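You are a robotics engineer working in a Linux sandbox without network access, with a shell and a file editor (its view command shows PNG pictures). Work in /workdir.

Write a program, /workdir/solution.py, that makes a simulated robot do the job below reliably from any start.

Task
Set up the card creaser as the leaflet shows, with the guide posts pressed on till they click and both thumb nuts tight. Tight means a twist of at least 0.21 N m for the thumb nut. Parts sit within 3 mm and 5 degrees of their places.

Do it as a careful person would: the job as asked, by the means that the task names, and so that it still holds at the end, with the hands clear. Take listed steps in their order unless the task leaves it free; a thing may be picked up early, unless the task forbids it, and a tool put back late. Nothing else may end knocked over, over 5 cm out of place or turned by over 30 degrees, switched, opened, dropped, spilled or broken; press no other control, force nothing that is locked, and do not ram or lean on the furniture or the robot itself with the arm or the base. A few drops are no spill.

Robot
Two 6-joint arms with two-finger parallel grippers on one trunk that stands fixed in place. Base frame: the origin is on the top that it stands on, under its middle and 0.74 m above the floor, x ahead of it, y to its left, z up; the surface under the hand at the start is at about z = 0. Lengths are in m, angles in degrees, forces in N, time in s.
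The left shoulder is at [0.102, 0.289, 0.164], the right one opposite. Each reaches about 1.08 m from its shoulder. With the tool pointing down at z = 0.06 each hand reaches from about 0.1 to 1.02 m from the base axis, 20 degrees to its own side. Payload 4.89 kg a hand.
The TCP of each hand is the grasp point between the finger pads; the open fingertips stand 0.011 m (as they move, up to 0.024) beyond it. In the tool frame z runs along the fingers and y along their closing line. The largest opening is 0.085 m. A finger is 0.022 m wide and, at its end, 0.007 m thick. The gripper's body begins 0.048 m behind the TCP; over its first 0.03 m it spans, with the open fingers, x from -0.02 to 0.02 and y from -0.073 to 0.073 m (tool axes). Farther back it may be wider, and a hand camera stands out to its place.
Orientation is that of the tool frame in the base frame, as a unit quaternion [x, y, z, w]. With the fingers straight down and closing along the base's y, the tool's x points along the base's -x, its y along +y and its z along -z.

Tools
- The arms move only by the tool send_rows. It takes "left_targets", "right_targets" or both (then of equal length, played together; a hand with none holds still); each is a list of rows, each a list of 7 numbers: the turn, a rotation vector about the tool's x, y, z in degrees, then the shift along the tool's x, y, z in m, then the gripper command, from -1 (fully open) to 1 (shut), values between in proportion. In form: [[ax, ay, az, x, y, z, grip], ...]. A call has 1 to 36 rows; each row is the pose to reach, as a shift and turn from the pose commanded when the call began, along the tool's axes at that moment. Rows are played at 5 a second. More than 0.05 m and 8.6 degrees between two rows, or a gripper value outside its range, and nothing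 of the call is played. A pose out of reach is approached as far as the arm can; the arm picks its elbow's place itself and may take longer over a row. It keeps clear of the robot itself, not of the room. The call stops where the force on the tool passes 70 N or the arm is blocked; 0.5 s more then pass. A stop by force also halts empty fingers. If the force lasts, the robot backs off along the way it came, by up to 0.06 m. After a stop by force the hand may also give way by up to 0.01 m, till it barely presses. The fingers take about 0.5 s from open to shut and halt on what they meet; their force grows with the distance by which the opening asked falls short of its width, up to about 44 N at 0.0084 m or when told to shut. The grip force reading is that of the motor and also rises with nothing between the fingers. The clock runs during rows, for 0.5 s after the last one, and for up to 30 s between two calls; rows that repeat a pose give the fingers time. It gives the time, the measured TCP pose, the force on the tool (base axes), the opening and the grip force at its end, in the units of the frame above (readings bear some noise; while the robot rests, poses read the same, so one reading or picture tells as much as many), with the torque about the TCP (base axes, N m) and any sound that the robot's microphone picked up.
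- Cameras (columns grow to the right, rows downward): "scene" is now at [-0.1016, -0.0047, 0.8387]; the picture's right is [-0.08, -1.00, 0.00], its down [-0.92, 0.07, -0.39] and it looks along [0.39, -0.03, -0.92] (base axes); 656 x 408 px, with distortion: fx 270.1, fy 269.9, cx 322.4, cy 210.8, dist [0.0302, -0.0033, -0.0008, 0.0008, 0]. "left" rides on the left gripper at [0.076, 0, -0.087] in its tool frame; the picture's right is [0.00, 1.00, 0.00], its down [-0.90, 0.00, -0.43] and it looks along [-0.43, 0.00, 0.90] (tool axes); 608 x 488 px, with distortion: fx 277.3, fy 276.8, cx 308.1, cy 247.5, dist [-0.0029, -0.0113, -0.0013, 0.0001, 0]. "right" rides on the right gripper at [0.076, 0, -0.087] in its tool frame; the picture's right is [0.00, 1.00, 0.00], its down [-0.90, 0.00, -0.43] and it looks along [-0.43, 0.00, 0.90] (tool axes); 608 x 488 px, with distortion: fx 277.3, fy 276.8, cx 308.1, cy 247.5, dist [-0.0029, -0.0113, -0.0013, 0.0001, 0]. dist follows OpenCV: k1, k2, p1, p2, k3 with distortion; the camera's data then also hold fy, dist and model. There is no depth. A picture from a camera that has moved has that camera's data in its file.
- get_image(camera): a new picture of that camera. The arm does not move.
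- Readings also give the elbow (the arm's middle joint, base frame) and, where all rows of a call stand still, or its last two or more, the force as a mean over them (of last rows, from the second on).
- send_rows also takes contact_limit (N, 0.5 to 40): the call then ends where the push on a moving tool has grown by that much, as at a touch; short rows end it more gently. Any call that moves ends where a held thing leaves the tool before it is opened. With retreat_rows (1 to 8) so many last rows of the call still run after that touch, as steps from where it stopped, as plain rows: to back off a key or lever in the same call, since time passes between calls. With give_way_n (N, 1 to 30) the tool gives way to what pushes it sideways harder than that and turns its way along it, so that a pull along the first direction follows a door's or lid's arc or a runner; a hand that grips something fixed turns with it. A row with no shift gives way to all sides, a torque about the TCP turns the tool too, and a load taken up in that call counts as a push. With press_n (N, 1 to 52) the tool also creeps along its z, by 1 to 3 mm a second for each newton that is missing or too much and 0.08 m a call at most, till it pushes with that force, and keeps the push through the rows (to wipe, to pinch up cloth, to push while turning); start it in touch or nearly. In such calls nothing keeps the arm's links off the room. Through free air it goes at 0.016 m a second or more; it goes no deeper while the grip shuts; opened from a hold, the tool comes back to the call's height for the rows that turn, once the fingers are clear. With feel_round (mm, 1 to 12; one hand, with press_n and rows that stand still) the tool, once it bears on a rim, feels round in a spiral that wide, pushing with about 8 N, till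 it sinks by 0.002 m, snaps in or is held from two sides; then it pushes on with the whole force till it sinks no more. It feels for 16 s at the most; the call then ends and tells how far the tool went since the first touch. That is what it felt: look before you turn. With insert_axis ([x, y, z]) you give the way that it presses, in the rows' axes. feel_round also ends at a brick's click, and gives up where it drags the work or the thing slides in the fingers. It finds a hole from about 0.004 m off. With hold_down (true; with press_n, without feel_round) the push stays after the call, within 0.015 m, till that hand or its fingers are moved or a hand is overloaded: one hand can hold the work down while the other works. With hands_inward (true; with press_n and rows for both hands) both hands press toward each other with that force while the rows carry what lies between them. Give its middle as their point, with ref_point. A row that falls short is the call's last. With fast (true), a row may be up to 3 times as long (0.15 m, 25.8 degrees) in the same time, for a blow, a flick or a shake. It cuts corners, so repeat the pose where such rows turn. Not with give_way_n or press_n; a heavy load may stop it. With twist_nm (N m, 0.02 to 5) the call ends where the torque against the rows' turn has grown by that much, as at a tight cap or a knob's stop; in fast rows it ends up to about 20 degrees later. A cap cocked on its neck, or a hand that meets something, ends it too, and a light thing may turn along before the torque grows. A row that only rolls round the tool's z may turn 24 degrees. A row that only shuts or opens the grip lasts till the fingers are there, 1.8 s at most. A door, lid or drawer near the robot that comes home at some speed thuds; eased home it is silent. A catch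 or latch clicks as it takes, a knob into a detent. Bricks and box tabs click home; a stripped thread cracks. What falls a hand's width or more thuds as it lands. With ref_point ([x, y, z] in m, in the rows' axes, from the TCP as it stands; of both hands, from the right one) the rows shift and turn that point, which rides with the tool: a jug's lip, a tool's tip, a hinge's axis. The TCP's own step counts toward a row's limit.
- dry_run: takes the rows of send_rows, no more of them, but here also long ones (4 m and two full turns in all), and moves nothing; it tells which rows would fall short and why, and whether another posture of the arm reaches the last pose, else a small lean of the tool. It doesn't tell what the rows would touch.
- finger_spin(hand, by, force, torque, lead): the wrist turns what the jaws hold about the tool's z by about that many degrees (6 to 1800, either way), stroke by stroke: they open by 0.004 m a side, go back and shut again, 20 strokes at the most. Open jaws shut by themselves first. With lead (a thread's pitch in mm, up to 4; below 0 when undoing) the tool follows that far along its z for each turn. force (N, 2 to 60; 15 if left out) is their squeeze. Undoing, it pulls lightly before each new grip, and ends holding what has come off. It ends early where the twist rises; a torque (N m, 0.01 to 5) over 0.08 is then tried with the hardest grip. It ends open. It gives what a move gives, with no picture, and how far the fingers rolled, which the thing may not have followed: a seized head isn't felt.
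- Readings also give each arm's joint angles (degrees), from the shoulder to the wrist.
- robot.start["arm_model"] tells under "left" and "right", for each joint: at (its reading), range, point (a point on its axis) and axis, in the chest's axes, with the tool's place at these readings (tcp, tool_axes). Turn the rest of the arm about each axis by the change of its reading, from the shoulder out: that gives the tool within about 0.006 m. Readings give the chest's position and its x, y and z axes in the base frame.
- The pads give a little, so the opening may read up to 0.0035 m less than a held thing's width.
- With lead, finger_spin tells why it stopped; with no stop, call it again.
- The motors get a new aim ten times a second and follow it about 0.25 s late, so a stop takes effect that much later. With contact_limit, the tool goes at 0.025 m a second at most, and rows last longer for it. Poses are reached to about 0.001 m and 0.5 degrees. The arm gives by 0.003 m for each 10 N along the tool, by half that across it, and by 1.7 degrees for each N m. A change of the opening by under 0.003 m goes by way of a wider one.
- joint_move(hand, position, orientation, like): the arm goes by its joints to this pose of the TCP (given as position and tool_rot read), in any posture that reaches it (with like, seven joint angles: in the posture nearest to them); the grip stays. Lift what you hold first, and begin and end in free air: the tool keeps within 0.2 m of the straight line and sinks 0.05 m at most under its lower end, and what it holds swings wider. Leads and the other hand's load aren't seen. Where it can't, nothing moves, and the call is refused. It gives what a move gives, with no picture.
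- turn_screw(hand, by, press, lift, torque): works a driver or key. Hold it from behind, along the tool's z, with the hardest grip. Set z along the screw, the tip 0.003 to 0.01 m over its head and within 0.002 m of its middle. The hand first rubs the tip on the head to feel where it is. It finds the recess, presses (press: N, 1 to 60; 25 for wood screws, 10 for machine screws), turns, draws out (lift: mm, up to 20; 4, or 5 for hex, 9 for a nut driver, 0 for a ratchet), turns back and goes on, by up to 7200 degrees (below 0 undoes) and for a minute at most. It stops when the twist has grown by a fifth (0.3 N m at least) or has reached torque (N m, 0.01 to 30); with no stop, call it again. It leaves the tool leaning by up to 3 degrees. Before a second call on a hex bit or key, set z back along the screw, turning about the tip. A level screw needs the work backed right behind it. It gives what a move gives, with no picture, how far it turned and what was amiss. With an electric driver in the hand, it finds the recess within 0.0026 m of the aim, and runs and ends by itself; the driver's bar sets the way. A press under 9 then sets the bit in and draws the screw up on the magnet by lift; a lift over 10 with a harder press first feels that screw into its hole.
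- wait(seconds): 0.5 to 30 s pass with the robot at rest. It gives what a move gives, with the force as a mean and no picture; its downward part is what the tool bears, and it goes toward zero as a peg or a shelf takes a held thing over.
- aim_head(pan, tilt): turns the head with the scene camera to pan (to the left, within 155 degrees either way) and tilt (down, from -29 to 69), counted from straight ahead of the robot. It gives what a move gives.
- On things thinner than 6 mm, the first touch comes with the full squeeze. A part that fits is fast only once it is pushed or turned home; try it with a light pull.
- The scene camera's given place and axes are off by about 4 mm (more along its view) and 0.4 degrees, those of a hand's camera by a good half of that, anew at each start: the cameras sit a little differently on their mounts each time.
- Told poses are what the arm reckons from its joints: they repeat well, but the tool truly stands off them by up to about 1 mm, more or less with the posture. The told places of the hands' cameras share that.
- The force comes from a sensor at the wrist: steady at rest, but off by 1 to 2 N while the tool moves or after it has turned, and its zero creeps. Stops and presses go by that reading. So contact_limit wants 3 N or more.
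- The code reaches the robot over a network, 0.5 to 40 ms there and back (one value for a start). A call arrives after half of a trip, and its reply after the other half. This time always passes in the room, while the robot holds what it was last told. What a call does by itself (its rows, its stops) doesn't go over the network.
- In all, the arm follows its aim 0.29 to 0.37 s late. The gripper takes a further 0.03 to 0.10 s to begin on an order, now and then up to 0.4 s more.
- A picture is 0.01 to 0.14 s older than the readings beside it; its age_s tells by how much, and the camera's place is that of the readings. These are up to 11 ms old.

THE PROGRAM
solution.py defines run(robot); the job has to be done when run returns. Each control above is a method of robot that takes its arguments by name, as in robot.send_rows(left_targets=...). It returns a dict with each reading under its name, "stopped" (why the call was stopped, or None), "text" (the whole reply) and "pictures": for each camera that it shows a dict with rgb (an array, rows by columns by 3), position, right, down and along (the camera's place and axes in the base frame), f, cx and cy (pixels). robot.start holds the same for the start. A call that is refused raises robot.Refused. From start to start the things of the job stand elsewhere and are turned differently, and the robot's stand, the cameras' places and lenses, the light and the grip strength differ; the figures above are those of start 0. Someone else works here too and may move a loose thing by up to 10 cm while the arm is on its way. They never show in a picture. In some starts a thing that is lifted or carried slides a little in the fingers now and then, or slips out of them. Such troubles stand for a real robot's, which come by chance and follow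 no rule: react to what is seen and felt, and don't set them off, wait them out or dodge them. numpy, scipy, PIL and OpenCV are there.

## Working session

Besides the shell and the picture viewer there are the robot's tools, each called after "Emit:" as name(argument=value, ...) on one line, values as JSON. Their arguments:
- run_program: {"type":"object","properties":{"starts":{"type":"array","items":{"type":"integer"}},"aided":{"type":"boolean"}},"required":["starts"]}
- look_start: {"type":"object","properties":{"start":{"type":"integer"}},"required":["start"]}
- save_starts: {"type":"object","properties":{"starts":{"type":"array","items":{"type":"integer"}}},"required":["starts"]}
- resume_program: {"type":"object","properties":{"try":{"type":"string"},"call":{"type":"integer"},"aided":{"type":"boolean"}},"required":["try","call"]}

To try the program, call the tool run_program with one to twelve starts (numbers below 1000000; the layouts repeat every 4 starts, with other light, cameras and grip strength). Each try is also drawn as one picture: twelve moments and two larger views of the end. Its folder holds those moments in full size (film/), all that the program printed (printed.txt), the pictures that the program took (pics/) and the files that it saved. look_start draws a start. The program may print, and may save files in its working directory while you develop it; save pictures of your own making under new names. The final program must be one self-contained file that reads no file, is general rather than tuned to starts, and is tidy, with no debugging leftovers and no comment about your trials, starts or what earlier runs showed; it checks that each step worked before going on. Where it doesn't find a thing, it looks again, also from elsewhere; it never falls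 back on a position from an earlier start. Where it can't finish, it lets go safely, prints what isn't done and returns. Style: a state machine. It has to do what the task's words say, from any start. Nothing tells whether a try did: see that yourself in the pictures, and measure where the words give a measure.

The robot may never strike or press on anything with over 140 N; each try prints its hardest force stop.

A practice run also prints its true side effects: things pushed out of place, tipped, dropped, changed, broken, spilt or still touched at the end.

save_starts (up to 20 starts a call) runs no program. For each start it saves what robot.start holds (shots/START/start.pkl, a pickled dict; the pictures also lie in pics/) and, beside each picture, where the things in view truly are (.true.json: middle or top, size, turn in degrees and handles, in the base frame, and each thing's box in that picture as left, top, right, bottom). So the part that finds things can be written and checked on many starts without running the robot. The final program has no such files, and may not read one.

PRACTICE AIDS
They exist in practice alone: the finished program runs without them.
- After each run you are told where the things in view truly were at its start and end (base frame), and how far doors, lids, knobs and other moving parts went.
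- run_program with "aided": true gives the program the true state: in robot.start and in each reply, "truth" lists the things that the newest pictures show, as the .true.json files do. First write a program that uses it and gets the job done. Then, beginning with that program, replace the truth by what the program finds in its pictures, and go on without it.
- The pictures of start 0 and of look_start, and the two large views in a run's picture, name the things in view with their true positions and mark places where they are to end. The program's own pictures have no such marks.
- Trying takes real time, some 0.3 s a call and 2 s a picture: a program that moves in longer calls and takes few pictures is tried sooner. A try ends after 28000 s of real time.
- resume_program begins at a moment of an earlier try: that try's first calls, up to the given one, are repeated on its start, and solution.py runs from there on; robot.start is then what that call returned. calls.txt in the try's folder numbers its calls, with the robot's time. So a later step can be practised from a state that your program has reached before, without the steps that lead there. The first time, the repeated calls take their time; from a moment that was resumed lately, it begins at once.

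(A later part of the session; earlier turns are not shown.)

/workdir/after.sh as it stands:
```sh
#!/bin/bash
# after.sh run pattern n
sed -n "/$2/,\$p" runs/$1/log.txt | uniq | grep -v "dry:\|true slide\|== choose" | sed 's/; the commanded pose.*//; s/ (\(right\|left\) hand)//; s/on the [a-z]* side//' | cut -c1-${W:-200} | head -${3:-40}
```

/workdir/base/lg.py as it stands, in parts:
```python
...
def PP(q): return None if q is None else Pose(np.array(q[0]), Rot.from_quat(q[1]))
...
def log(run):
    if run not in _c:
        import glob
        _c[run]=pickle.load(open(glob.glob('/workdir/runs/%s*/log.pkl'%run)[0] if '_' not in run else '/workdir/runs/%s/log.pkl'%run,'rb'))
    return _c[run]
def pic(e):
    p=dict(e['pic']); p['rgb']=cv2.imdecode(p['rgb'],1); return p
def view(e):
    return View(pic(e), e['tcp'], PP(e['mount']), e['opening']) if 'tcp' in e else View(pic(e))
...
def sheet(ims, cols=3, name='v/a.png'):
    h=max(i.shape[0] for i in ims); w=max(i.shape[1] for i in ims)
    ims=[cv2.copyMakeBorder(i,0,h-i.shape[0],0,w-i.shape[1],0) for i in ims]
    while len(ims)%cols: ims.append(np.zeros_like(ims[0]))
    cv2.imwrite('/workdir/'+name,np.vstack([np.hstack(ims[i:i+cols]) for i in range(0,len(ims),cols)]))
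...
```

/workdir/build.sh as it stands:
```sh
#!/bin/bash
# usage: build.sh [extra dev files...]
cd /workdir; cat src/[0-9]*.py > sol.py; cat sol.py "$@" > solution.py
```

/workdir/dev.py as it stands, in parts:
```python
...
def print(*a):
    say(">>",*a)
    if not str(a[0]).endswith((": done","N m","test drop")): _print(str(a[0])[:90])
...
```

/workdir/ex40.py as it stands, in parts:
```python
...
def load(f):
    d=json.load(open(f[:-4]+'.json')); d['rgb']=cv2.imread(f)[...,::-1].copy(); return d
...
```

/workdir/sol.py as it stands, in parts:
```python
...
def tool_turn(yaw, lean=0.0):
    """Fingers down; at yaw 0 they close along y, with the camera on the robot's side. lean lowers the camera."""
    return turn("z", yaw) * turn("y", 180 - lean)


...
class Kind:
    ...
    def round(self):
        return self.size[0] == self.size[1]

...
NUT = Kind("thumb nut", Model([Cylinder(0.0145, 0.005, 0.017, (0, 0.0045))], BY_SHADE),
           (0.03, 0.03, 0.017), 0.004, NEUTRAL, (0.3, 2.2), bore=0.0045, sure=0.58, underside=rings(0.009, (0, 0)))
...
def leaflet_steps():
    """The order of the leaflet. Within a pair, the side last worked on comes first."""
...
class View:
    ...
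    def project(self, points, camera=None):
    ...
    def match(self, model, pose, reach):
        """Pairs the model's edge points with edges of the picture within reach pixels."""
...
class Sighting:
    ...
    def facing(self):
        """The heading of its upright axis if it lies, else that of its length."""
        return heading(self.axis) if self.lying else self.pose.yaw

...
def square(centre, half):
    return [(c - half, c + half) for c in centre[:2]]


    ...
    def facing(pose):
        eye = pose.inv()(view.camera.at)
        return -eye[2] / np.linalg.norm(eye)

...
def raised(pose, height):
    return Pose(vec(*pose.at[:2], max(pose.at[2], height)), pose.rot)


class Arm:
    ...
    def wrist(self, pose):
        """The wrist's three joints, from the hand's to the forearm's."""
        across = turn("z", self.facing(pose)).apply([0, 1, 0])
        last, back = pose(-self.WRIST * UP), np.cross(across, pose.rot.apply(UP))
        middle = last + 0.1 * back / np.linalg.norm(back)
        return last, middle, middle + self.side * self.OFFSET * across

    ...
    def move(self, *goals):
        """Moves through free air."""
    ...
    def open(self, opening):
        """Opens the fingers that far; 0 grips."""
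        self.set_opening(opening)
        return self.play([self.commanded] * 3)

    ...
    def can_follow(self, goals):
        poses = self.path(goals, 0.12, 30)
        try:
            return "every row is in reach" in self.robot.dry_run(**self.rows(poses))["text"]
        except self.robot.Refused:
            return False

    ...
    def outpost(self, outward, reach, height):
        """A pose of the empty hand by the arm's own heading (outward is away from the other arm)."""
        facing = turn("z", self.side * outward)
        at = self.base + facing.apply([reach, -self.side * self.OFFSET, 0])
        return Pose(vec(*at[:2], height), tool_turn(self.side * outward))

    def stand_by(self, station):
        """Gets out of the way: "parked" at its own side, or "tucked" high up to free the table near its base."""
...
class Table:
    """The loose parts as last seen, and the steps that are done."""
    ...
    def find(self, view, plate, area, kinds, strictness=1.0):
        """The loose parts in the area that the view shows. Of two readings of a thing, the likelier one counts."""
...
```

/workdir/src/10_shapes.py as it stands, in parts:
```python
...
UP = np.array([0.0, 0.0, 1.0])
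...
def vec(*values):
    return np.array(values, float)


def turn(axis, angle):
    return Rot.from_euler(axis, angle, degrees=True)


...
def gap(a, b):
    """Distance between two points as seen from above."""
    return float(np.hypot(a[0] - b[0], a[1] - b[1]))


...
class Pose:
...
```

Emit:
run_program(starts=[40,46,1,3], aided=true)

```text
start 40: the program ran to its end; ended at 1107 s after 525 calls; force stops 0; side effects: none; picture: runs/021_start40/film.png
truly, at the start (base frame, m): red spacer middle [0.313, 0.21, 0.019], turned -97.0 degrees; ridged wheel middle [0.114, 0.239, 0.007], turned -68.0 degrees; blue spacer middle [0.338, 0.328, 0.034], turned -90.0 degrees; ridged wheel middle [0.276, 0.272, 0.007], turned -84.0 degrees; yellow spacer middle [0.361, 0.061, 0.009], turned -104.0 degrees; red spacer middle [0.084, -0.046, 0.019], turned -122.0 degrees; grooved wheel middle [0.068, -0.119, 0.007], turned -103.0 degrees; blue spacer middle [0.302, -0.308, 0.034], turned -114.0 degrees; grooved wheel middle [0.216, -0.203, 0.007], turned -121.0 degrees; yellow spacer middle [0.295, -0.111, 0.009], turned -122.0 degrees; card guide middle [0.44, 0.125, 0.023], turned -105.0 degrees; bridge bar middle [0.424, -0.14, 0.006], turned -115.0 degrees; guide post middle [0.199, 0.246, 0.024], turned -89.0 degrees; guide post middle [0.343, -0.232, 0.024], turned -93.0 degrees; thumb nut middle [0.12, -0.213, 0.009], turned -70.0 degrees; leaflet middle [0.646, -0.035, 0.133], turned -93.0 degrees
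truly, at the end (base frame, m): ridged wheel middle [0.245, 0.075, 0.14], turned 142.0 degrees; blue spacer middle [0.245, 0.075, 0.099], turned -87.0 degrees; ridged wheel middle [0.245, 0.075, 0.058], turned 144.0 degrees; yellow spacer middle [0.245, 0.075, 0.156], turned 44.0 degrees; grooved wheel middle [0.245, 0.025, 0.14], turned -103.0 degrees; blue spacer middle [0.245, 0.025, 0.099], turned -113.0 degrees; grooved wheel middle [0.245, 0.025, 0.058], turned -126.0 degrees; yellow spacer middle [0.245, 0.025, 0.156], turned -122.0 degrees; card guide middle [0.189, 0.05, 0.037], turned -90.0 degrees; bridge bar middle [0.246, 0.049, 0.172], turned -90.0 degrees; thumb nut middle [0.245, 0.075, 0.186], turned 64.0 degrees; thumb nut middle [0.245, 0.025, 0.186], turned 12.0 degrees
yellow spacer on the amber side: the left hand didn't get where it was sent: stopped in ro
yellow spacer on the amber side: it slipped out of the fingers
thumb nut on the black side: the left hand didn't get where it was sent: stopped in row 8 
thumb nut on the black side: it slipped out of the fingers
the card creaser is set up

start 46: the program ran to its end; ended at 843 s after 1603 calls; force stops 0; side effects: pressed on wall yard with the arm or base; picture: runs/021_start46/film.png
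truly, at the start (base frame, m): red spacer middle [0.085, 0.085, 0.019], turned -66.0 degrees; ridged wheel middle [0.176, 0.276, 0.007], turned -90.0 degrees; blue spacer middle [0.37, 0.298, 0.034], turned -90.0 degrees; ridged wheel middle [0.264, 0.291, 0.007], turned -92.0 degrees; yellow spacer middle [0.324, 0.198, 0.009], turned -91.0 degrees; red spacer middle [0.065, -0.058, 0.019], turned -115.0 degrees; grooved wheel middle [0.099, -0.135, 0.007], turned -116.0 degrees; blue spacer middle [0.362, -0.195, 0.034], turned -70.0 degrees; grooved wheel middle [0.32, -0.12, 0.007], turned -102.0 degrees; yellow spacer middle [0.239, -0.096, 0.009], turned -88.0 degrees; card guide middle [0.405, 0.119, 0.023], turned -71.0 degrees; bridge bar middle [0.403, -0.04, 0.006], turned -121.0 degrees; guide post middle [0.201, 0.224, 0.024], turned -78.0 degrees; guide post middle [0.294, -0.236, 0.024], turned -67.0 degrees; thumb nut middle [0.2, -0.24, 0.009], turned -95.0 degrees; leaflet middle [0.636, 0.163, 0.133], turned -93.0 degrees
truly, at the end (base frame, m): red spacer middle [0.245, 0.075, 0.033], turned -68.0 degrees; ridged wheel middle [0.245, 0.075, 0.14], turned 44.0 degrees; blue spacer middle [0.245, 0.075, 0.099], turned -82.0 degrees; ridged wheel middle [0.245, 0.076, 0.058], turned 112.0 degrees; yellow spacer middle [0.245, 0.075, 0.156], turned -91.0 degrees; grooved wheel middle [0.245, 0.025, 0.058], turned -119.0 degrees; blue spacer middle [0.245, 0.025, 0.099], turned -72.0 degrees; grooved wheel middle [0.245, 0.025, 0.14], turned -102.0 degrees; yellow spacer middle [0.245, 0.025, 0.156], turned -88.0 degrees; card guide middle [0.189, 0.05, 0.037], turned -90.0 degrees; bridge bar middle [0.245, 0.05, 0.172], turned -90.0 degrees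; guide post middle [0.301, 0.061, 0.038], turned -86.0 degrees; thumb nut middle [0.049, 0.259, 0.009], turned -87.0 degrees; guide post middle [0.301, 0.039, 0.038], turned -63.0 degrees; thumb nut middle [0.2, -0.24, 0.009], turned -95.0 degrees; leaflet middle [0.636, 0.163, 0.133], turned -93.0 degrees
thumb nut on the amber side: the right hand didn't get where it was sent: stopped in row 8
thumb nut on the amber side: it slipped out of the fingers
thumb nut on the amber side: the left hand didn't get where it was sent: stopped in row 10
thumb nut on the amber side: the left hand didn't get where it was sent: stopped in row 10
thumb nut on the amber side: the left hand didn't get where it was sent: stopped in row 10
thumb nut on the amber side: the left hand didn't get where it was sent: stopped in row 10
thumb nut on the amber side: the left hand didn't get where it was sent: stopped in row 10
thumb nut on the amber side: the left hand didn't get where it was sent: stopped in row 10
thumb nut on the amber side: the left hand didn't get where it was sent: stopped in row 10
thumb nut on the amber side: the left hand didn't get where it was sent: stopped in row 10
thumb nut on the amber side: the left hand didn't get where it was sent: stopped in row 10
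thumb nut on the amber side: the left hand didn't get where it was sent: stopped in row 10
thumb nut on the amber side: the left hand didn't get where it was sent: stopped in row 10
not done: thumb nut on the amber side, thumb nut on the black side

start 1: the program ran to its end; ended at 1177 s after 570 calls; force stops 0; side effects: none; picture: runs/021_start1/film.png
truly, at the start (base frame, m): red spacer middle [0.068, 0.1, 0.019], turned -100.0 degrees; ridged wheel middle [0.104, 0.166, 0.007], turned -80.0 degrees; blue spacer middle [0.381, 0.35, 0.034], turned -64.0 degrees; ridged wheel middle [0.27, 0.277, 0.007], turned -93.0 degrees; yellow spacer middle [0.184, 0.181, 0.009], turned -125.0 degrees; red spacer middle [0.089, -0.028, 0.019], turned -100.0 degrees; grooved wheel middle [0.084, -0.103, 0.007], turned -63.0 degrees; blue spacer middle [0.258, -0.3, 0.034], turned -89.0 degrees; grooved wheel middle [0.352, -0.162, 0.007], turned -90.0 degrees; yellow spacer middle [0.214, -0.148, 0.009], turned -117.0 degrees; card guide middle [0.416, 0.189, 0.023], turned -69.0 degrees; bridge bar middle [0.363, -0.021, 0.006], turned -114.0 degrees; guide post middle [0.321, 0.373, 0.024], turned -60.0 degrees; guide post middle [0.265, -0.199, 0.024], turned -129.0 degrees; thumb nut middle [0.17, -0.295, 0.009], turned -69.0 degrees; leaflet middle [0.599, 0.123, 0.133], turned -77.0 degrees
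truly, at the end (base frame, m): red spacer middle [0.245, 0.075, 0.033], turned -111.0 degrees; ridged wheel middle [0.245, 0.075, 0.14], turned -170.0 degrees; blue spacer middle [0.245, 0.075, 0.099], turned -65.0 degrees; ridged wheel middle [0.245, 0.076, 0.058], turned 135.0 degrees; yellow spacer middle [0.245, 0.076, 0.156], turned -124.0 degrees; grooved wheel middle [0.245, 0.025, 0.058], turned -66.0 degrees; blue spacer middle [0.245, 0.025, 0.099], turned 75.0 degrees; grooved wheel middle [0.245, 0.025, 0.14], turned -90.0 degrees; yellow spacer middle [0.245, 0.025, 0.156], turned -117.0 degrees; card guide middle [0.189, 0.05, 0.037], turned -90.0 degrees; bridge bar middle [0.244, 0.051, 0.172], turned -90.0 degrees; thumb nut middle [0.245, 0.075, 0.186], turned -128.0 degrees; thumb nut middle [0.245, 0.025, 0.186], turned 33.0 degrees; leaflet middle [0.599, 0.123, 0.133], turned -77.0 degrees
guide post on the black side: the right hand didn't get where it was sent: stopped in row 
guide post on the black side: it slipped out of the fingers
ridged wheel on the amber side: the right hand didn't get where it was sent: stopped in ro
ridged wheel on the amber side: it slipped out of the fingers
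thumb nut on the black side: the left hand didn't get where it was sent: stopped in row 18
thumb nut on the black side: it slipped out of the fingers
the card creaser is set up

start 3: the program ran to its end; ended at 1576 s after 877 calls; force stops 0; side effects: none; picture: runs/021_start3/film.png
truly, at the start (base frame, m): red spacer middle [0.127, 0.088, 0.019], turned -67.0 degrees; ridged wheel middle [0.084, 0.188, 0.007], turned -62.0 degrees; blue spacer middle [0.353, 0.39, 0.034], turned -88.0 degrees; ridged wheel middle [0.2, 0.272, 0.007], turned -118.0 degrees; yellow spacer middle [0.27, 0.175, 0.009], turned -79.0 degrees; red spacer middle [0.116, -0.048, 0.019], turned -86.0 degrees; grooved wheel middle [0.173, -0.207, 0.007], turned -108.0 degrees; blue spacer middle [0.399, -0.277, 0.034], turned -122.0 degrees; grooved wheel middle [0.267, -0.179, 0.007], turned -61.0 degrees; yellow spacer middle [0.283, -0.1, 0.009], turned -75.0 degrees; card guide middle [0.356, 0.157, 0.023], turned -70.0 degrees; bridge bar middle [0.424, -0.034, 0.006], turned -119.0 degrees; guide post middle [0.421, 0.246, 0.024], turned -120.0 degrees; thumb nut middle [0.171, 0.345, 0.009], turned -102.0 degrees; guide post middle [0.35, -0.218, 0.024], turned -93.0 degrees; thumb nut middle [0.106, -0.203, 0.009], turned -104.0 degrees
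truly, at the end (base frame, m): ridged wheel middle [0.245, 0.075, 0.14], turned -167.0 degrees; blue spacer middle [0.245, 0.075, 0.099], turned -88.0 degrees; ridged wheel middle [0.245, 0.075, 0.058], turned 83.0 degrees; grooved wheel middle [0.245, 0.025, 0.058], turned 11.0 degrees; blue spacer middle [0.245, 0.025, 0.099], turned -123.0 degrees; grooved wheel middle [0.245, 0.025, 0.14], turned -61.0 degrees; card guide middle [0.189, 0.05, 0.037], turned -90.0 degrees; bridge bar middle [0.245, 0.05, 0.172], turned -90.0 degrees; thumb nut middle [0.245, 0.075, 0.186], turned -159.0 degrees; thumb nut middle [0.245, 0.025, 0.186], turned 88.0 degrees
guide post on the black side: the right hand didn't get where it was sent: stopped in row 
guide post on the black side: it slipped out of the fingers
thumb nut on the amber side: the left hand didn't get where it was sent: stopped in row 11
thumb nut on the amber side: it slipped out of the fingers
thumb nut on the amber side: the left hand didn't get where it was sent: stopped in row 20
thumb nut on the amber side: the left hand didn't get where it was sent: stopped in row 14
thumb nut on the amber side: it slipped out of the fingers
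thumb nut on the amber side: the left hand didn't get where it was sent: stopped in row 16
thumb nut on the amber side: it slipped out of the fingers
thumb nut on the black side: the left hand didn't get where it was sent: stopped in row 34
thumb nut on the black side: it slipped out of the fingers
thumb nut on the black side: the fingers didn't close on it
the card creaser is set up
```

```bash
cd /workdir; W=260 ./after.sh 021_start46 "== choose thumb nut on the amber side 0" 60; python3 drops.py 021 | cut -c1-170 | sed 's/array//'
```

```text
== approach thumb nut  1
  part [0.1024 0.2743 0.0085] tilt 0 0.77 head 0 proof 0.00
  #435 646.6 r 15  [0.4241, -0.4109, 0.3807] yaw -20.3 tilt 0.2 F [-2.0, -1.4, -2.2] Tz 0.11 w 0.0853 
  #436 650.9 l 18  [0.1336, 0.1572, 0.7011] yaw -45.3 tilt 0.2 F [-1.3, -0.1, 2.2] Tz 0.03 w 0.0853 
  #444 655.8 r 21  [0.1032, 0.2737, 0.1136] yaw 105.0 tilt 0.2 F [-0.9, 0.3, -1.3] Tz -0.02 w 0.0464 
== aim thumb nut  1
  part [0.1024 0.2743 0.0085] tilt 0 0.77 head 0 proof 0.00
  #446 pic 71
== pick thumb nut  1
  part [0.1035 0.2738 0.0085] tilt 0 0.89 head 0 proof 0.00
  grasp lean 0 flaw 0.0
  #448 657.8 r 1  [0.1045, 0.2737, 0.1147] yaw 104.8 tilt 0.1 F [-0.8, 0.7, -0.7] Tz -0.02 w 0.0464 
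  #449 662.1 r 18 {'contact_limit': 5} [0.1038, 0.2736, 0.0269] yaw 104.8 tilt 0.1 F [-0.2, 0.0, 0.0] Tz -0.02 w 0.0464 
  #451 pic 72
  JUDGE [-0.0071 -0.2467  0.    ] 0.89
  #452 664.8 r 3  [0.1038, 0.2736, 0.027] yaw 104.8 tilt 0.1 F [0.14, -0.46, 0.2] Tz -0.01 w 0.0292 
== carry thumb nut  1
  #454 667.0 r 36  [0.1636, 0.2076, 0.069] yaw 104.8 tilt 0.3 F [-0.3, -0.1, -0.3] Tz -0.02 w 0.0 ['stopped in row 8: the held thing left the tool
>> thumb nut : the right hand didn't get where it was sent: stopped in row 8: the held thing left the tool
== lost thumb nut  2
>> thumb nut : it slipped out of the fingers
  #455 668.7 r 3  [0.163, 0.2082, 0.0688] yaw 105.0 tilt 0.2 F [-0.04, -0.59, -0.28] Tz -0.01 w 0.038 
== search_near thumb nut  2
  #456 670.1 r 4  [0.1631, 0.2083, 0.2453] yaw 105.0 tilt 0.1 F [-0.3, 1.0, 0.0] Tz 0.01 w 0.038 
  #458 671.4 r 3  [0.1195, 0.2898, 0.2501] yaw 104.8 tilt 0.2 F [1.1, -0.1, 0.2] Tz -0.03 w 0.0848 
  #460 pic 73
== approach thumb nut  3
  part [0.0491 0.2585 0.0085] tilt 0 0.61 head 0 proof 0.95
  #558 678.7 r 18  [0.4259, -0.4102, 0.3785] yaw -20.2 tilt 0.3 F [-2.0, -1.6, -1.6] Tz 0.16 w 0.0848 
  #559 683.2 l 19  [0.4274, 0.4083, 0.3801] yaw 19.9 tilt 0.3 F [-2.0, 0.5, 7.2] Tz 0.09 w 0.0853 
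  #561 686.1 l 13  [0.1435, 0.2952, 0.2811] yaw 41.5 tilt 22.7 F [-3.2, -1.4, 8.8] Tz 0.03 w 0.0464 ['the left forearm leant on something, up to 461 N', 'hardest press of base, trunk or arm so far: 348 N', 'stopped in row 10: the arm was blocked (forearm on so
>> thumb nut : the left hand didn't get where it was sent: stopped in row 10: the arm was blocked (forearm on something outside)
== approach thumb nut  5
  part [0.0491 0.2585 0.0085] tilt 0 0.61 head 0 proof 0.95
  #563 688.5 l 8  [0.4265, 0.4102, 0.3799] yaw 19.9 tilt 0.2 F [-2.9, -0.1, 7.0] Tz 0.08 w 0.0464 ['the left forearm leant on something, up to 29 N', 'hardest press of base, trunk or arm so far: 348 N']
  #564 692.7 l 18  [0.1333, 0.1554, 0.7001] yaw -45.0 tilt 0.2 F [-0.7, -0.1, 1.8] Tz 0.02 w 0.0464 ['hardest press of base, trunk or arm so far: 348 N']
  #662 694.3 r 1  [0.4261, -0.4102, 0.38] yaw -20.1 tilt 0.2 F [-1.0, -1.3, -2.2] Tz 0.14 w 0.0848 ['hardest press of base, trunk or arm so far: 348 N']
  #663 698.8 l 19  [0.4253, 0.41, 0.38] yaw 20.1 tilt 0.3 F [-2.5, 0.1, 7.2] Tz 0.1 w 0.0464 ['hardest press of base, trunk or arm so far: 348 N']
  #665 701.7 l 13  [0.1437, 0.2948, 0.2809] yaw 41.6 tilt 22.8 F [-3.1, -1.2, 8.5] Tz 0.03 w 0.0464 ['the left forearm leant on something, up to 416 N', 'hardest press of base, trunk or arm so far: 348 N', 'stopped in row 10: the arm was blocked (forearm on so
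>> thumb nut : the left hand didn't get where it was sent: stopped in row 10: the arm was blocked (forearm on something outside)
== approach thumb nut  7
  part [0.0491 0.2585 0.0085] tilt 0 0.61 head 0 proof 0.95
  #667 704.1 l 8  [0.4258, 0.4108, 0.3791] yaw 20.1 tilt 0.4 F [-2.2, 0.1, 6.8] Tz 0.09 w 0.0464 ['the left forearm leant on something, up to 32 N', 'hardest press of base, trunk or arm so far: 348 N']
  #668 708.3 l 18  [0.1345, 0.156, 0.7001] yaw -45.1 tilt 0.1 F [-0.8, -0.2, 2.1] Tz 0.02 w 0.0464 ['hardest press of base, trunk or arm so far: 348 N']
  #766 710.0 r 1  [0.4261, -0.4104, 0.3798] yaw -20.1 tilt 0.1 F [-1.1, -1.5, -1.3] Tz 0.15 w 0.0848 ['hardest press of base, trunk or arm so far: 348 N']
  #767 714.4 l 19  [0.4253, 0.4108, 0.3801] yaw 20.0 tilt 0.2 F [-2.8, 0.4, 7.4] Tz 0.09 w 0.0464 ['hardest press of base, trunk or arm so far: 348 N']
  #769 717.1 l 13  [0.1426, 0.2941, 0.2809] yaw 40.2 tilt 22.4 F [-3.6, -1.2, 8.4] Tz 0.01 w 0.0464 ['the left forearm leant on something, up to 378 N', 'hardest press of base, trunk or arm so far: 348 N', 'stopped in row 10: the arm was blocked (forearm on so
>> thumb nut : the left hand didn't get where it was sent: stopped in row 10: the arm was blocked (forearm on something outside)
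== approach thumb nut  9
  part [0.0491 0.2585 0.0085] tilt 0 0.61 head 0 proof 0.95
  #771 719.4 l 8  [0.4253, 0.4105, 0.3798] yaw 20.0 tilt 0.2 F [-2.2, 0.2, 7.4] Tz 0.08 w 0.0464 ['the left forearm leant on something, up to 45 N', 'hardest press of base, trunk or arm so far: 348 N']
  #772 723.7 l 18  [0.1345, 0.1557, 0.6995] yaw -45.2 tilt 0.4 F [-0.9, -0.1, 2.1] Tz 0.01 w 0.0464 ['hardest press of base, trunk or arm so far: 348 N']
  #870 725.3 r 1  [0.426, -0.4103, 0.3795] yaw -20.1 tilt 0.1 F [-1.4, -1.6, -1.7] Tz 0.16 w 0.0848 ['hardest press of base, trunk or arm so far: 348 N']
  #871 729.7 l 19  [0.4251, 0.4098, 0.3802] yaw 20.1 tilt 0.3 F [-2.4, 0.3, 7.7] Tz 0.09 w 0.0464 ['hardest press of base, trunk or arm so far: 348 N']
  #873 732.7 l 13  [0.1438, 0.2947, 0.2809] yaw 40.8 tilt 22.6 F [-3.3, -1.2, 8.6] Tz 0.02 w 0.0464 ['the left forearm leant on something, up to 432 N', 'hardest press of base, trunk or arm so far: 348 N', 'stopped in row 10: the arm was blocked (forearm on so
>> thumb nut : the left hand didn't get where it was sent: stopped in row 10: the arm was blocked (forearm on something outside)
== approach thumb nut  11
  part [0.0491 0.2585 0.0085] tilt 0 0.61 head 0 proof 0.95
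  #875 735.0 l 8  [0.4256, 0.4098, 0.3794] yaw 19.8 tilt 0.0 F [-2.3, 0.0, 7.5] Tz 0.08 w 0.0464 ['the left forearm leant on something, up to 19 N', 'hardest press of base, trunk or arm so far: 348 N']
  #876 739.3 l 18  [0.135, 0.155, 0.6995] yaw -45.0 tilt 0.3 F [-0.8, -0.4, 2.1] Tz 0.02 w 0.0464 ['hardest press of base, trunk or arm so far: 348 N']
021_start1 natural guide post from [ 0.27 -0.11  0.13] r=0.16 to (([ 0.271, -0.109,  0.024]), 'tilt 0', 'went 0.00')
021_start1 natural ridged wheel from [0.27 0.21 0.12] r=0.16 to (([0.268, 0.282, 0.007]), 'tilt 0', 'went 0.08')
021_start1 natural thumb nut from [ 0.24 -0.11  0.07] r=0.16 to (([ 0.227, -0.108,  0.009]), 'tilt 0', 'went 0.01')
021_start3 natural guide post from [ 0.36 -0.07  0.13] r=0.16 to (([ 0.36 , -0.14 ,  0.024]), 'tilt 0', 'went 0.07')
021_start3 natural thumb nut from [0.27 0.19 0.09] r=0.14 to (([0.218, 0.219, 0.009]), 'tilt 180', 'went 0.06')
021_start3 natural thumb nut from [0.38 0.18 0.04] r=0.19 to (([0.358, 0.292, 0.009]), 'tilt 180', 'went 0.12')
021_start3 natural thumb nut from [0.39 0.3  0.25] r=0.29 to (([0.369, 0.271, 0.009]), 'tilt 0', 'went 0.03')
021_start3 natural thumb nut from [ 0.22 -0.06  0.24] r=0.11 to (([ 0.224, -0.066,  0.015]), 'tilt 90', 'went 0.01')
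021_start40 natural yellow spacer from [0.26 0.08 0.24] r=0.03 to (([0.342, 0.135, 0.009]), 'tilt 0', 'went 0.10')
021_start40 natural thumb nut from [ 0.16 -0.15  0.07] r=0.21 to (([ 0.117, -0.212,  0.009]), 'tilt 0', 'went 0.08')
021_start46 natural thumb nut from [0.16 0.21 0.07] r=0.18 to (([0.049, 0.259, 0.009]), 'tilt 180', 'went 0.13')
```

```bash
cd /workdir; sed -n '/#460 pic/,/#561/p' runs/021_start46/log.txt | grep dry | sed 's/[0-9.]\+/N/g' | sort | uniq -c | sort -rn | head; sed -n '/#460 pic/,/#561/p' runs/021_start46/log.txt | grep dry | awk 'NR%12==1' | cut -c1-150; grep -h "#561" runs/021_start46/log.txt | cut -c1-420; python3 - <<'E'
import pickle,json
s=pickle.load(open('/workdir/shots/2/start.pkl','rb'))
m=s['arm_model']['left']; print(json.dumps(m,default=lambda a:[round(float(x),4) for x in a.ravel()])[:1200]); print(s['left_elbow'],s['left_position'],s['left_joint angles'])
E
```

```text
     42   dry: right hand would fall short: (row N: the arm would meet the other arm; short by N m and N degrees; another posture of the ar
     25   dry: right hand would fall short: (row N: the arm would meet the other arm; short by N m and N degrees; no clear posture reaches 
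     16   dry: right hand would fall short: (row N: the arm would meet the other arm; short by N m and N degrees; no clear posture reaches
      7   dry: right hand would fall short: (row N: the arm would meet the other arm; short by N m and N degrees; another posture of the a
      2   dry: right hand would fall short: (row N: the arm would meet the robot's body; short by N m and N degrees; no clear posture reach
      2   dry: right hand would fall short: (row N: the arm would meet the other arm; short by N m and N degrees; no clear posture reaches t
      1   dry: right hand would fall short: (row N: the arm would meet the robot's body; short by N m and N degrees; another posture of the
      1   dry: right hand would fall short: (row N: the arm would meet the other arm; short by N m and N degrees; another posture of the arm
  dry: right hand would fall short: (row 2: the arm would meet the other arm; short by 0.028 m and 15.0 degrees; no clear posture reaches
  dry: right hand would fall short: (row 3: the arm would meet the other arm; short by 0.027 m and 27.0 degrees; another posture of the a
  dry: right hand would fall short: (row 4: the arm would meet the other arm; short by 0.005 m and 10.0 degrees; no clear posture reaches
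  dry: right hand would fall short: (row 3: the arm would meet the other arm; short by 0.022 m and 25.0 degrees; another posture of the a
  dry: right hand would fall short: (row 3: the arm would meet the other arm; short by 0.03 m and 23.0 degrees; no clear posture reaches 
  dry: right hand would fall short: (row 3: the arm would meet the other arm; short by 0.015 m and 15.0 degrees; no clear posture reaches
  dry: right hand would fall short: (row 5: the arm would meet the other arm; short by 0.039 m and 0.0 degrees; another posture of the ar
  dry: right hand would fall short: (row 7: the arm would meet the other arm; short by 0.057 m and 0.0 degrees; another posture of the ar
  #561 686.1 l 13  [0.1435, 0.2952, 0.2811] yaw 41.5 tilt 22.7 F [-3.2, -1.4, 8.8] Tz 0.03 w 0.0464 ['the left forearm leant on something, up to 461 N', 'hardest press of base, trunk or arm so far: 348 N', 'stopped in row 10 (left hand): the arm was blocked (forearm on something outside); the commanded pose is now the measured one']
{"at": [-1.13, 8.82, 0.0, 80.16, 88.92, 90.0, -1.11], "range": [[-170.0, 170.0], [-95.0, 112.0], [0.0, 0.0], [2.0, 164.0], [-66.0, 273.0], [-170.0, 170.0], [-175.0, 175.0]], "point": [[0.06, 0.42, 0.0], [0.0627, 0.282, 0.0], [0.0627, 0.282, 0.0], [0.1253, 0.4143, 0.42], [0.5172, 0.422, 0.4269], [0.5197, 0.295, 0.4269], [0.6195, 0.297, 0.3268]], "axis": [[0.0, 0.0, -1.0], [-0.0197, 0.9998, 0.0], [0.0, 0.0, 0.0], [-0.0197, 0.9998, 0.0], [0.0197, -0.9998, 0.0], [0.9998, 0.0197, -0.0011], [0.0011, -0.0001, 1.0]], "slides": [false, false, false, false, false, false, false], "tcp": [0.6194, 0.297, 0.1848], "tool_axes": [[-1.0, -0.0003, 0.0011], [-0.0003, 1.0, 0.0001], [-0.0011, 0.0001, -1.0]]}
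[0.125, 0.414, 0.5841] [0.6194, 0.2971, 0.3488] [-1.1, 8.8, 0.0, 80.2, 88.9, 90.0, -1.1]
```

View /workdir/runs/021_start46/film.png

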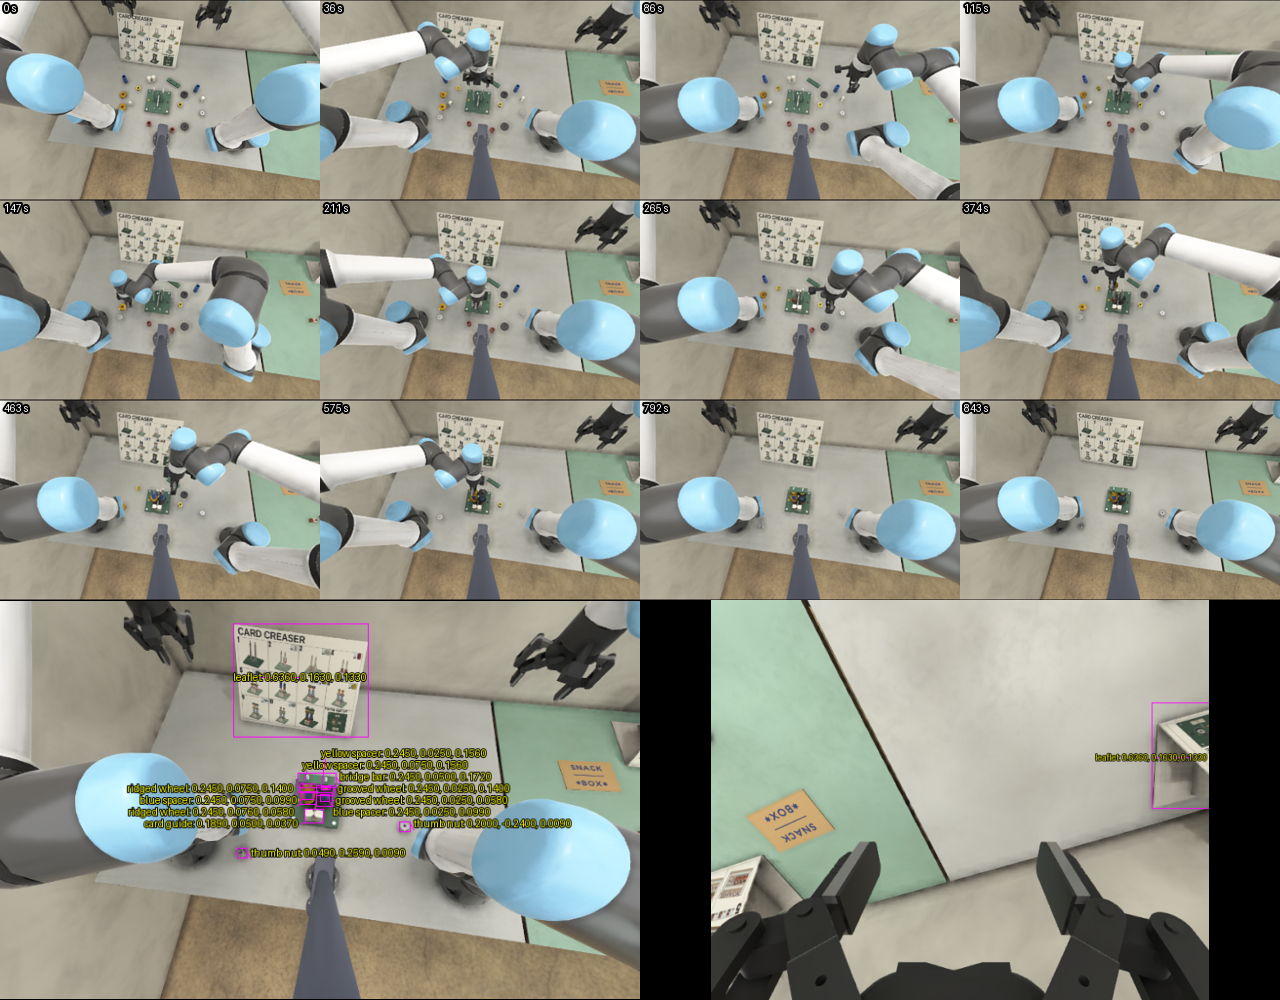

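```bash
cd /workdir; cat > elb.py <<'E'
from lg import *
import glob,re,pickle
class R: start=pickle.load(open('shots/2/start.pkl','rb')); Refused=ValueError
A={'l':Arm(R(),'left'),'r':Arm(R(),'right')}
def elbow(a,pose):
    ahead=turn('z',a.facing(pose)).apply([1,0,0]); out=a.wrist(pose)[2]-a.base; span=np.linalg.norm(out)
    rise=np.arctan2(out[2],out@ahead)+np.arccos(np.clip((0.425**2+span**2-0.392**2)/(2*0.425*span),-1,1))
    return a.base+0.425*(np.cos(rise)*ahead+np.sin(rise)*UP)
if __name__=='__main__':
  a=A['l']; print(elbow(a,a.pose),R.start['left_elbow'])
  for lean in (22.7,-22.7): p=Pose(vec(0.1435,0.2952,0.2811),tool_turn(41.5,lean)); print(lean,elbow(a,p),a.facing(p))
  for o,r,h in ((20,.34,.38),(20,.3,.68),(20,.24,.7),(0,.24,.7),(-20,.24,.7),(-45,.24,.7),(-70,.24,.7),(-90,.24,.7)): p=a.outpost(o,r,h); print(o,r,h,p.at,elbow(a,p),a.wrist(p)[2])
  for f in sorted(glob.glob('runs/0[12]*/log.txt'))[-34:]:
    best={}; st=''
    for l in open(f):
        if l.startswith('=='): st=l.split()[1]
        m=re.match(r'  #(\d+) [\d.]+ ([lr]) \d+ .*?\[([-\d., e]+)\] yaw ([-\d.]+) tilt ([\d.]+)',l)
        if m and float(m[5])<3:
            e=elbow(A[m[2]],Pose(np.array(eval(m[3])),tool_turn(float(m[4]))))
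            if abs(e[1])>best.get(m[2],(0,))[0]: best[m[2]]=(round(abs(e[1]),3),st,m[3])
    print(f[5:16],best['l'],best['r'][0])
E
python3 elb.py | sed 's/np.float64//g'
```

```text
[0.1254 0.4213 0.5839] [0.125, 0.414, 0.5841]
22.7 [-0.2076  0.6455  0.4052] -40.12862896532171
-22.7 [-0.2445  0.2327  0.3938] 31.60468321597365
20 0.34 0.38 [0.4253 0.4104 0.38  ] [-0.0786  0.3696  0.5626] [0.2855 0.5021 0.622 ]
20 0.3 0.68 [0.3877 0.3967 0.68  ] [0.0537 0.4177 0.5889] [0.2479 0.4884 0.922 ]
20 0.24 0.7 [0.3314 0.3762 0.7   ] [0.0333 0.4103 0.588 ] [0.1916 0.4679 0.942 ]
0 0.24 0.7 [0.3   0.286 0.7  ] [0.0315 0.42   0.588 ] [0.2   0.42  0.942]
-20 0.24 0.7 [0.2397 0.212  0.7   ] [0.0333 0.4297 0.588 ] [0.1916 0.3721 0.942 ]
-45 0.24 0.7 [0.135  0.1555 0.7   ] [0.0399 0.4401 0.588 ] [0.159 0.321 0.942]
-70 0.24 0.7 [0.0162 0.1486 0.7   ] [0.0503 0.4467 0.588 ] [0.1079 0.2884 0.942 ]
-90 0.24 0.7 [-0.074  0.18   0.7  ] [0.06   0.4485 0.588 ] [0.06  0.28  0.942]
015_start27 ((0.572), 'search', '0.1243, 0.0962, 0.2496') 0.553
015_start28 ((0.539), 'check', '0.1894, 0.0992, 0.2448') 0.616
016_start21 ((0.547), 'approach', '0.0671, 0.0992, 0.1156') 0.545
016_start22 ((0.539), 'check', '0.1885, 0.0989, 0.245') 0.575
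016_start25 ((0.546), 'pick', '0.0686, 0.0995, 0.1144') 0.548
016_start27 ((0.539), 'check', '0.1895, 0.1003, 0.2446') 0.492
016_start29 ((0.603), 'search_table', '0.1098, 0.1295, 0.2512') 0.546
016_start30 ((0.54), 'check', '0.1888, 0.1007, 0.2453') 0.574
016_start31 ((0.539), 'check', '0.1895, 0.1002, 0.2447') 0.492
016_start32 ((0.54), 'check', '0.1887, 0.1009, 0.2452') 0.571
016_start33 ((0.604), 'search_table', '0.1095, 0.1305, 0.2495') 0.546
016_start34 ((0.538), 'check', '0.1901, 0.0993, 0.2453') 0.576
017_start0/ ((0.477), 'calibrate_hands', '0.2381, 0.0385, 0.2354') 0.492
017_start1/ ((0.604), 'search_table', '0.109, 0.1311, 0.2498') 0.554
017_start2/ ((0.48), 'calibrate_hands', '0.2471, 0.0496, 0.2345') 0.492
017_start27 ((0.604), 'search_table', '0.1098, 0.1309, 0.2492') 0.554
017_start4/ ((0.605), 'search_table', '0.1084, 0.1316, 0.2504') 0.572
017_start5/ ((0.599), 'carry', '0.0682, 0.0991, 0.2647') 0.555
018_start0/ ((0.539), 'check', '0.1894, 0.0996, 0.2447') 0.572
018_start1/ ((0.604), 'search_table', '0.1095, 0.131, 0.2496') 0.554
018_start2/ ((0.48), 'calibrate_hands', '0.2474, 0.0502, 0.2345') 0.492
018_start3/ ((0.604), 'search_table', '0.1088, 0.1312, 0.2495') 0.554
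018_start6/ ((0.484), 'calibrate_hands', '0.2467, 0.0567, 0.2348') 0.492
018_start7/ ((0.605), 'search_table', '0.1084, 0.1315, 0.2499') 0.553
019_start0/ ((0.605), 'search_table', '0.108, 0.1316, 0.2503') 0.571
019_start1/ ((0.553), 'check', '0.1397, 0.0806, 0.245') 0.546
019_start2/ ((0.54), 'check', '0.1895, 0.1012, 0.2448') 0.575
019_start3/ ((0.604), 'search_table', '0.109, 0.1309, 0.2497') 0.554
019_start6/ ((0.54), 'check', '0.1884, 0.0996, 0.2451') 0.576
019_start7/ ((0.54), 'check', '0.1884, 0.1005, 0.2448') 0.554
021_start1/ ((0.549), 'pick', '0.0685, 0.1011, 0.1152') 0.547
021_start3/ ((0.54), 'check', '0.1885, 0.0997, 0.2451') 0.539
021_start40 ((0.539), 'check', '0.1887, 0.0994, 0.245') 0.572
021_start46 ((0.539), 'check', '0.1898, 0.0992, 0.2455') 0.575
```

```bash
cd /workdir; cat > exp_tuck.py <<'E'

def run(robot):
    L,R=Arm(robot,'left'),Arm(robot,'right')
    for idle,arm in ((L,R),(R,L)):
        s=idle.side
        arm.stand_by('parked'); idle.stand_by('parked'); idle.stand_by('tucked')
        arm.station=None
        arm.move(Pose(vec(0.25,0.12*s,0.27),tool_turn(60*s)))
        done=[]
        for tuck in (-45,-70,-95):
            p=idle.outpost(tuck,0.24,0.7)
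            if not idle.can_follow([p]): print('tuck',tuck,'not reachable'); break
            idle.move(p); done.append(p); print(idle.name,'tuck',tuck)
            for x in (0.16,0.12,0.08,0.04,0.0,-0.04):
                row=[]
                for y in (0.14,0.2,0.26,0.3,0.34):
                    ok=''
                    for yaw in ((0,90,180) if s>0 else (90,)):
                        T=Pose(vec(x,y*s,0.03),tool_turn(yaw*s))
                        ok+='#' if arm.can_follow([Pose(arm.commanded.at,T.rot),raised(T,0.25),T]) else '.'
                    row.append(ok)
                print('%5.2f'%x,' '.join(row))
        arm.move(arm.outpost(20,0.34,0.38)); arm.station='parked'
        idle.move(*done[::-1]); idle.stand_by('parked')
E
./build.sh exp_tuck.py
```

```text
(no output)
```

Emit:
run_program(starts=[2], aided=true)

```text
start 2: the program ran to its end; ended at 60 s after 386 calls; force stops 0; side effects: none; picture: runs/022_start2/film.png
truly, at the start (base frame, m): red spacer middle [0.085, 0.085, 0.019], turned -66.0 degrees; ridged wheel middle [0.176, 0.276, 0.007], turned -90.0 degrees; blue spacer middle [0.37, 0.298, 0.034], turned -90.0 degrees; ridged wheel middle [0.264, 0.291, 0.007], turned -92.0 degrees; yellow spacer middle [0.324, 0.198, 0.009], turned -91.0 degrees; red spacer middle [0.065, -0.058, 0.019], turned -115.0 degrees; grooved wheel middle [0.099, -0.135, 0.007], turned -116.0 degrees; blue spacer middle [0.362, -0.195, 0.034], turned -70.0 degrees; grooved wheel middle [0.32, -0.12, 0.007], turned -102.0 degrees; yellow spacer middle [0.239, -0.096, 0.009], turned -88.0 degrees; card guide middle [0.405, 0.119, 0.023], turned -71.0 degrees; bridge bar middle [0.403, -0.04, 0.006], turned -121.0 degrees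; guide post middle [0.201, 0.224, 0.024], turned -78.0 degrees; guide post middle [0.294, -0.236, 0.024], turned -67.0 degrees; thumb nut middle [0.2, -0.24, 0.009], turned -95.0 degrees; leaflet middle [0.636, 0.163, 0.133], turned -93.0 degrees
truly, at the end (base frame, m): red spacer middle [0.085, 0.085, 0.019], turned -66.0 degrees; ridged wheel middle [0.176, 0.276, 0.007], turned -90.0 degrees; blue spacer middle [0.37, 0.298, 0.034], turned -90.0 degrees; ridged wheel middle [0.264, 0.291, 0.007], turned -92.0 degrees; yellow spacer middle [0.324, 0.198, 0.009], turned -91.0 degrees; red spacer middle [0.065, -0.058, 0.019], turned -115.0 degrees; grooved wheel middle [0.099, -0.135, 0.007], turned -116.0 degrees; blue spacer middle [0.362, -0.195, 0.034], turned -70.0 degrees; grooved wheel middle [0.32, -0.12, 0.007], turned -102.0 degrees; yellow spacer middle [0.239, -0.096, 0.009], turned -88.0 degrees; card guide middle [0.405, 0.119, 0.023], turned -71.0 degrees; bridge bar middle [0.403, -0.04, 0.006], turned -121.0 degrees; guide post middle [0.201, 0.224, 0.024], turned -78.0 degrees; thumb nut middle [0.103, 0.274, 0.009], turned -59.0 degrees; guide post middle [0.294, -0.236, 0.024], turned -67.0 degrees; thumb nut middle [0.2, -0.24, 0.009], turned -95.0 degrees
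left tuck -45
 0.16 ### ### ### ### ...
 0.12 ### ### .#. ... ...
 0.08 ### ### ... ... ...
 0.04 ... .#. ... ... ...
 0.00 ... ... ... ... ...
-0.04 ... ... ... ... ...
left tuck -70
 0.16 ### ### ### ### ...
 0.12 ### ### .#. ... ...
 0.08 ### ### .#. ... ...
 0.04 ... ### .#. ... ...
 0.00 ... ### ... ... ...
-0.04 ... ### ... ... ...
left tuck -95
 0.16 ### ### ### ### ...
 0.12 ### ### .#. .#. ...
 0.08 ### ### .#. ... ...
 0.04 ... ### .#. ... ...
 0.00 ... ### .#. ... ...
-0.04 ... ### ### ... ...
right tuck -45
 0.16 # # # # .
 0.12 # # # . .
 0.08 # # . . .
 0.04 . # . . .
 0.00 . . . . .
-0.04 . . . . .
right tuck -70
 0.16 # # # # .
 0.12 # # # . .
 0.08 # # # . .
 0.04 . # # . .
 0.00 . # . . .
-0.04 . # . . .
right tuck -95
 0.16 # # # # .
 0.12 # # # . .
 0.08 # # # . .
 0.04 . # # . .
 0.00 . # # . .
-0.04 . # # . .
```

```bash
cd /workdir; ./build.sh; cat > ex46.py <<'E'
from lg import *
ims=[]
for run in ('021_start46','021_start3','021_start40','021_start1'):
    L=log(run); n=0
    for i,e in enumerate(L):
        if 'tcp' not in e or e['state'] not in('aim','search_near','search_table') or not e['step'].startswith('thumb'): continue
        for t in e['truth']:
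            if t['name']=='thumb nut' and t['centre'][2]<0.02 and gap(t['centre'],e['tcp'])<0.2:
                v=view(e); T=Table(); T.fallen={NUT}; T.done=leaflet_steps()[:e['ndone']]
                S=T.find(v,PP(e['plate']),square(t['centre'],0.01),[NUT])
                info='%s %d T%.0f '%(run[9:],i,t['tilt'])+(' '.join('%.0f s%.2f p%.2f'%(s.pose.tilt,s.score,s.proof) for s in S))
                u,w=v.project(np.array(t['centre']))[0].astype(int)
                if not(0<u<608 and 0<w<488): continue
                im=cv2.copyMakeBorder(pic(e)['rgb'][...,::-1],40,40,40,40,0)[w:w+80,u:u+80]
                im=cv2.resize(im,None,fx=2.6,fy=2.6,interpolation=cv2.INTER_CUBIC); cv2.putText(im,info,(2,12),0,0.4,(0,0,255),1); ims.append(im)
    log.__globals__['_c'].clear()
sheet(ims[:42],7)
E
python3 ex46.py
```

```text
(no output)
```

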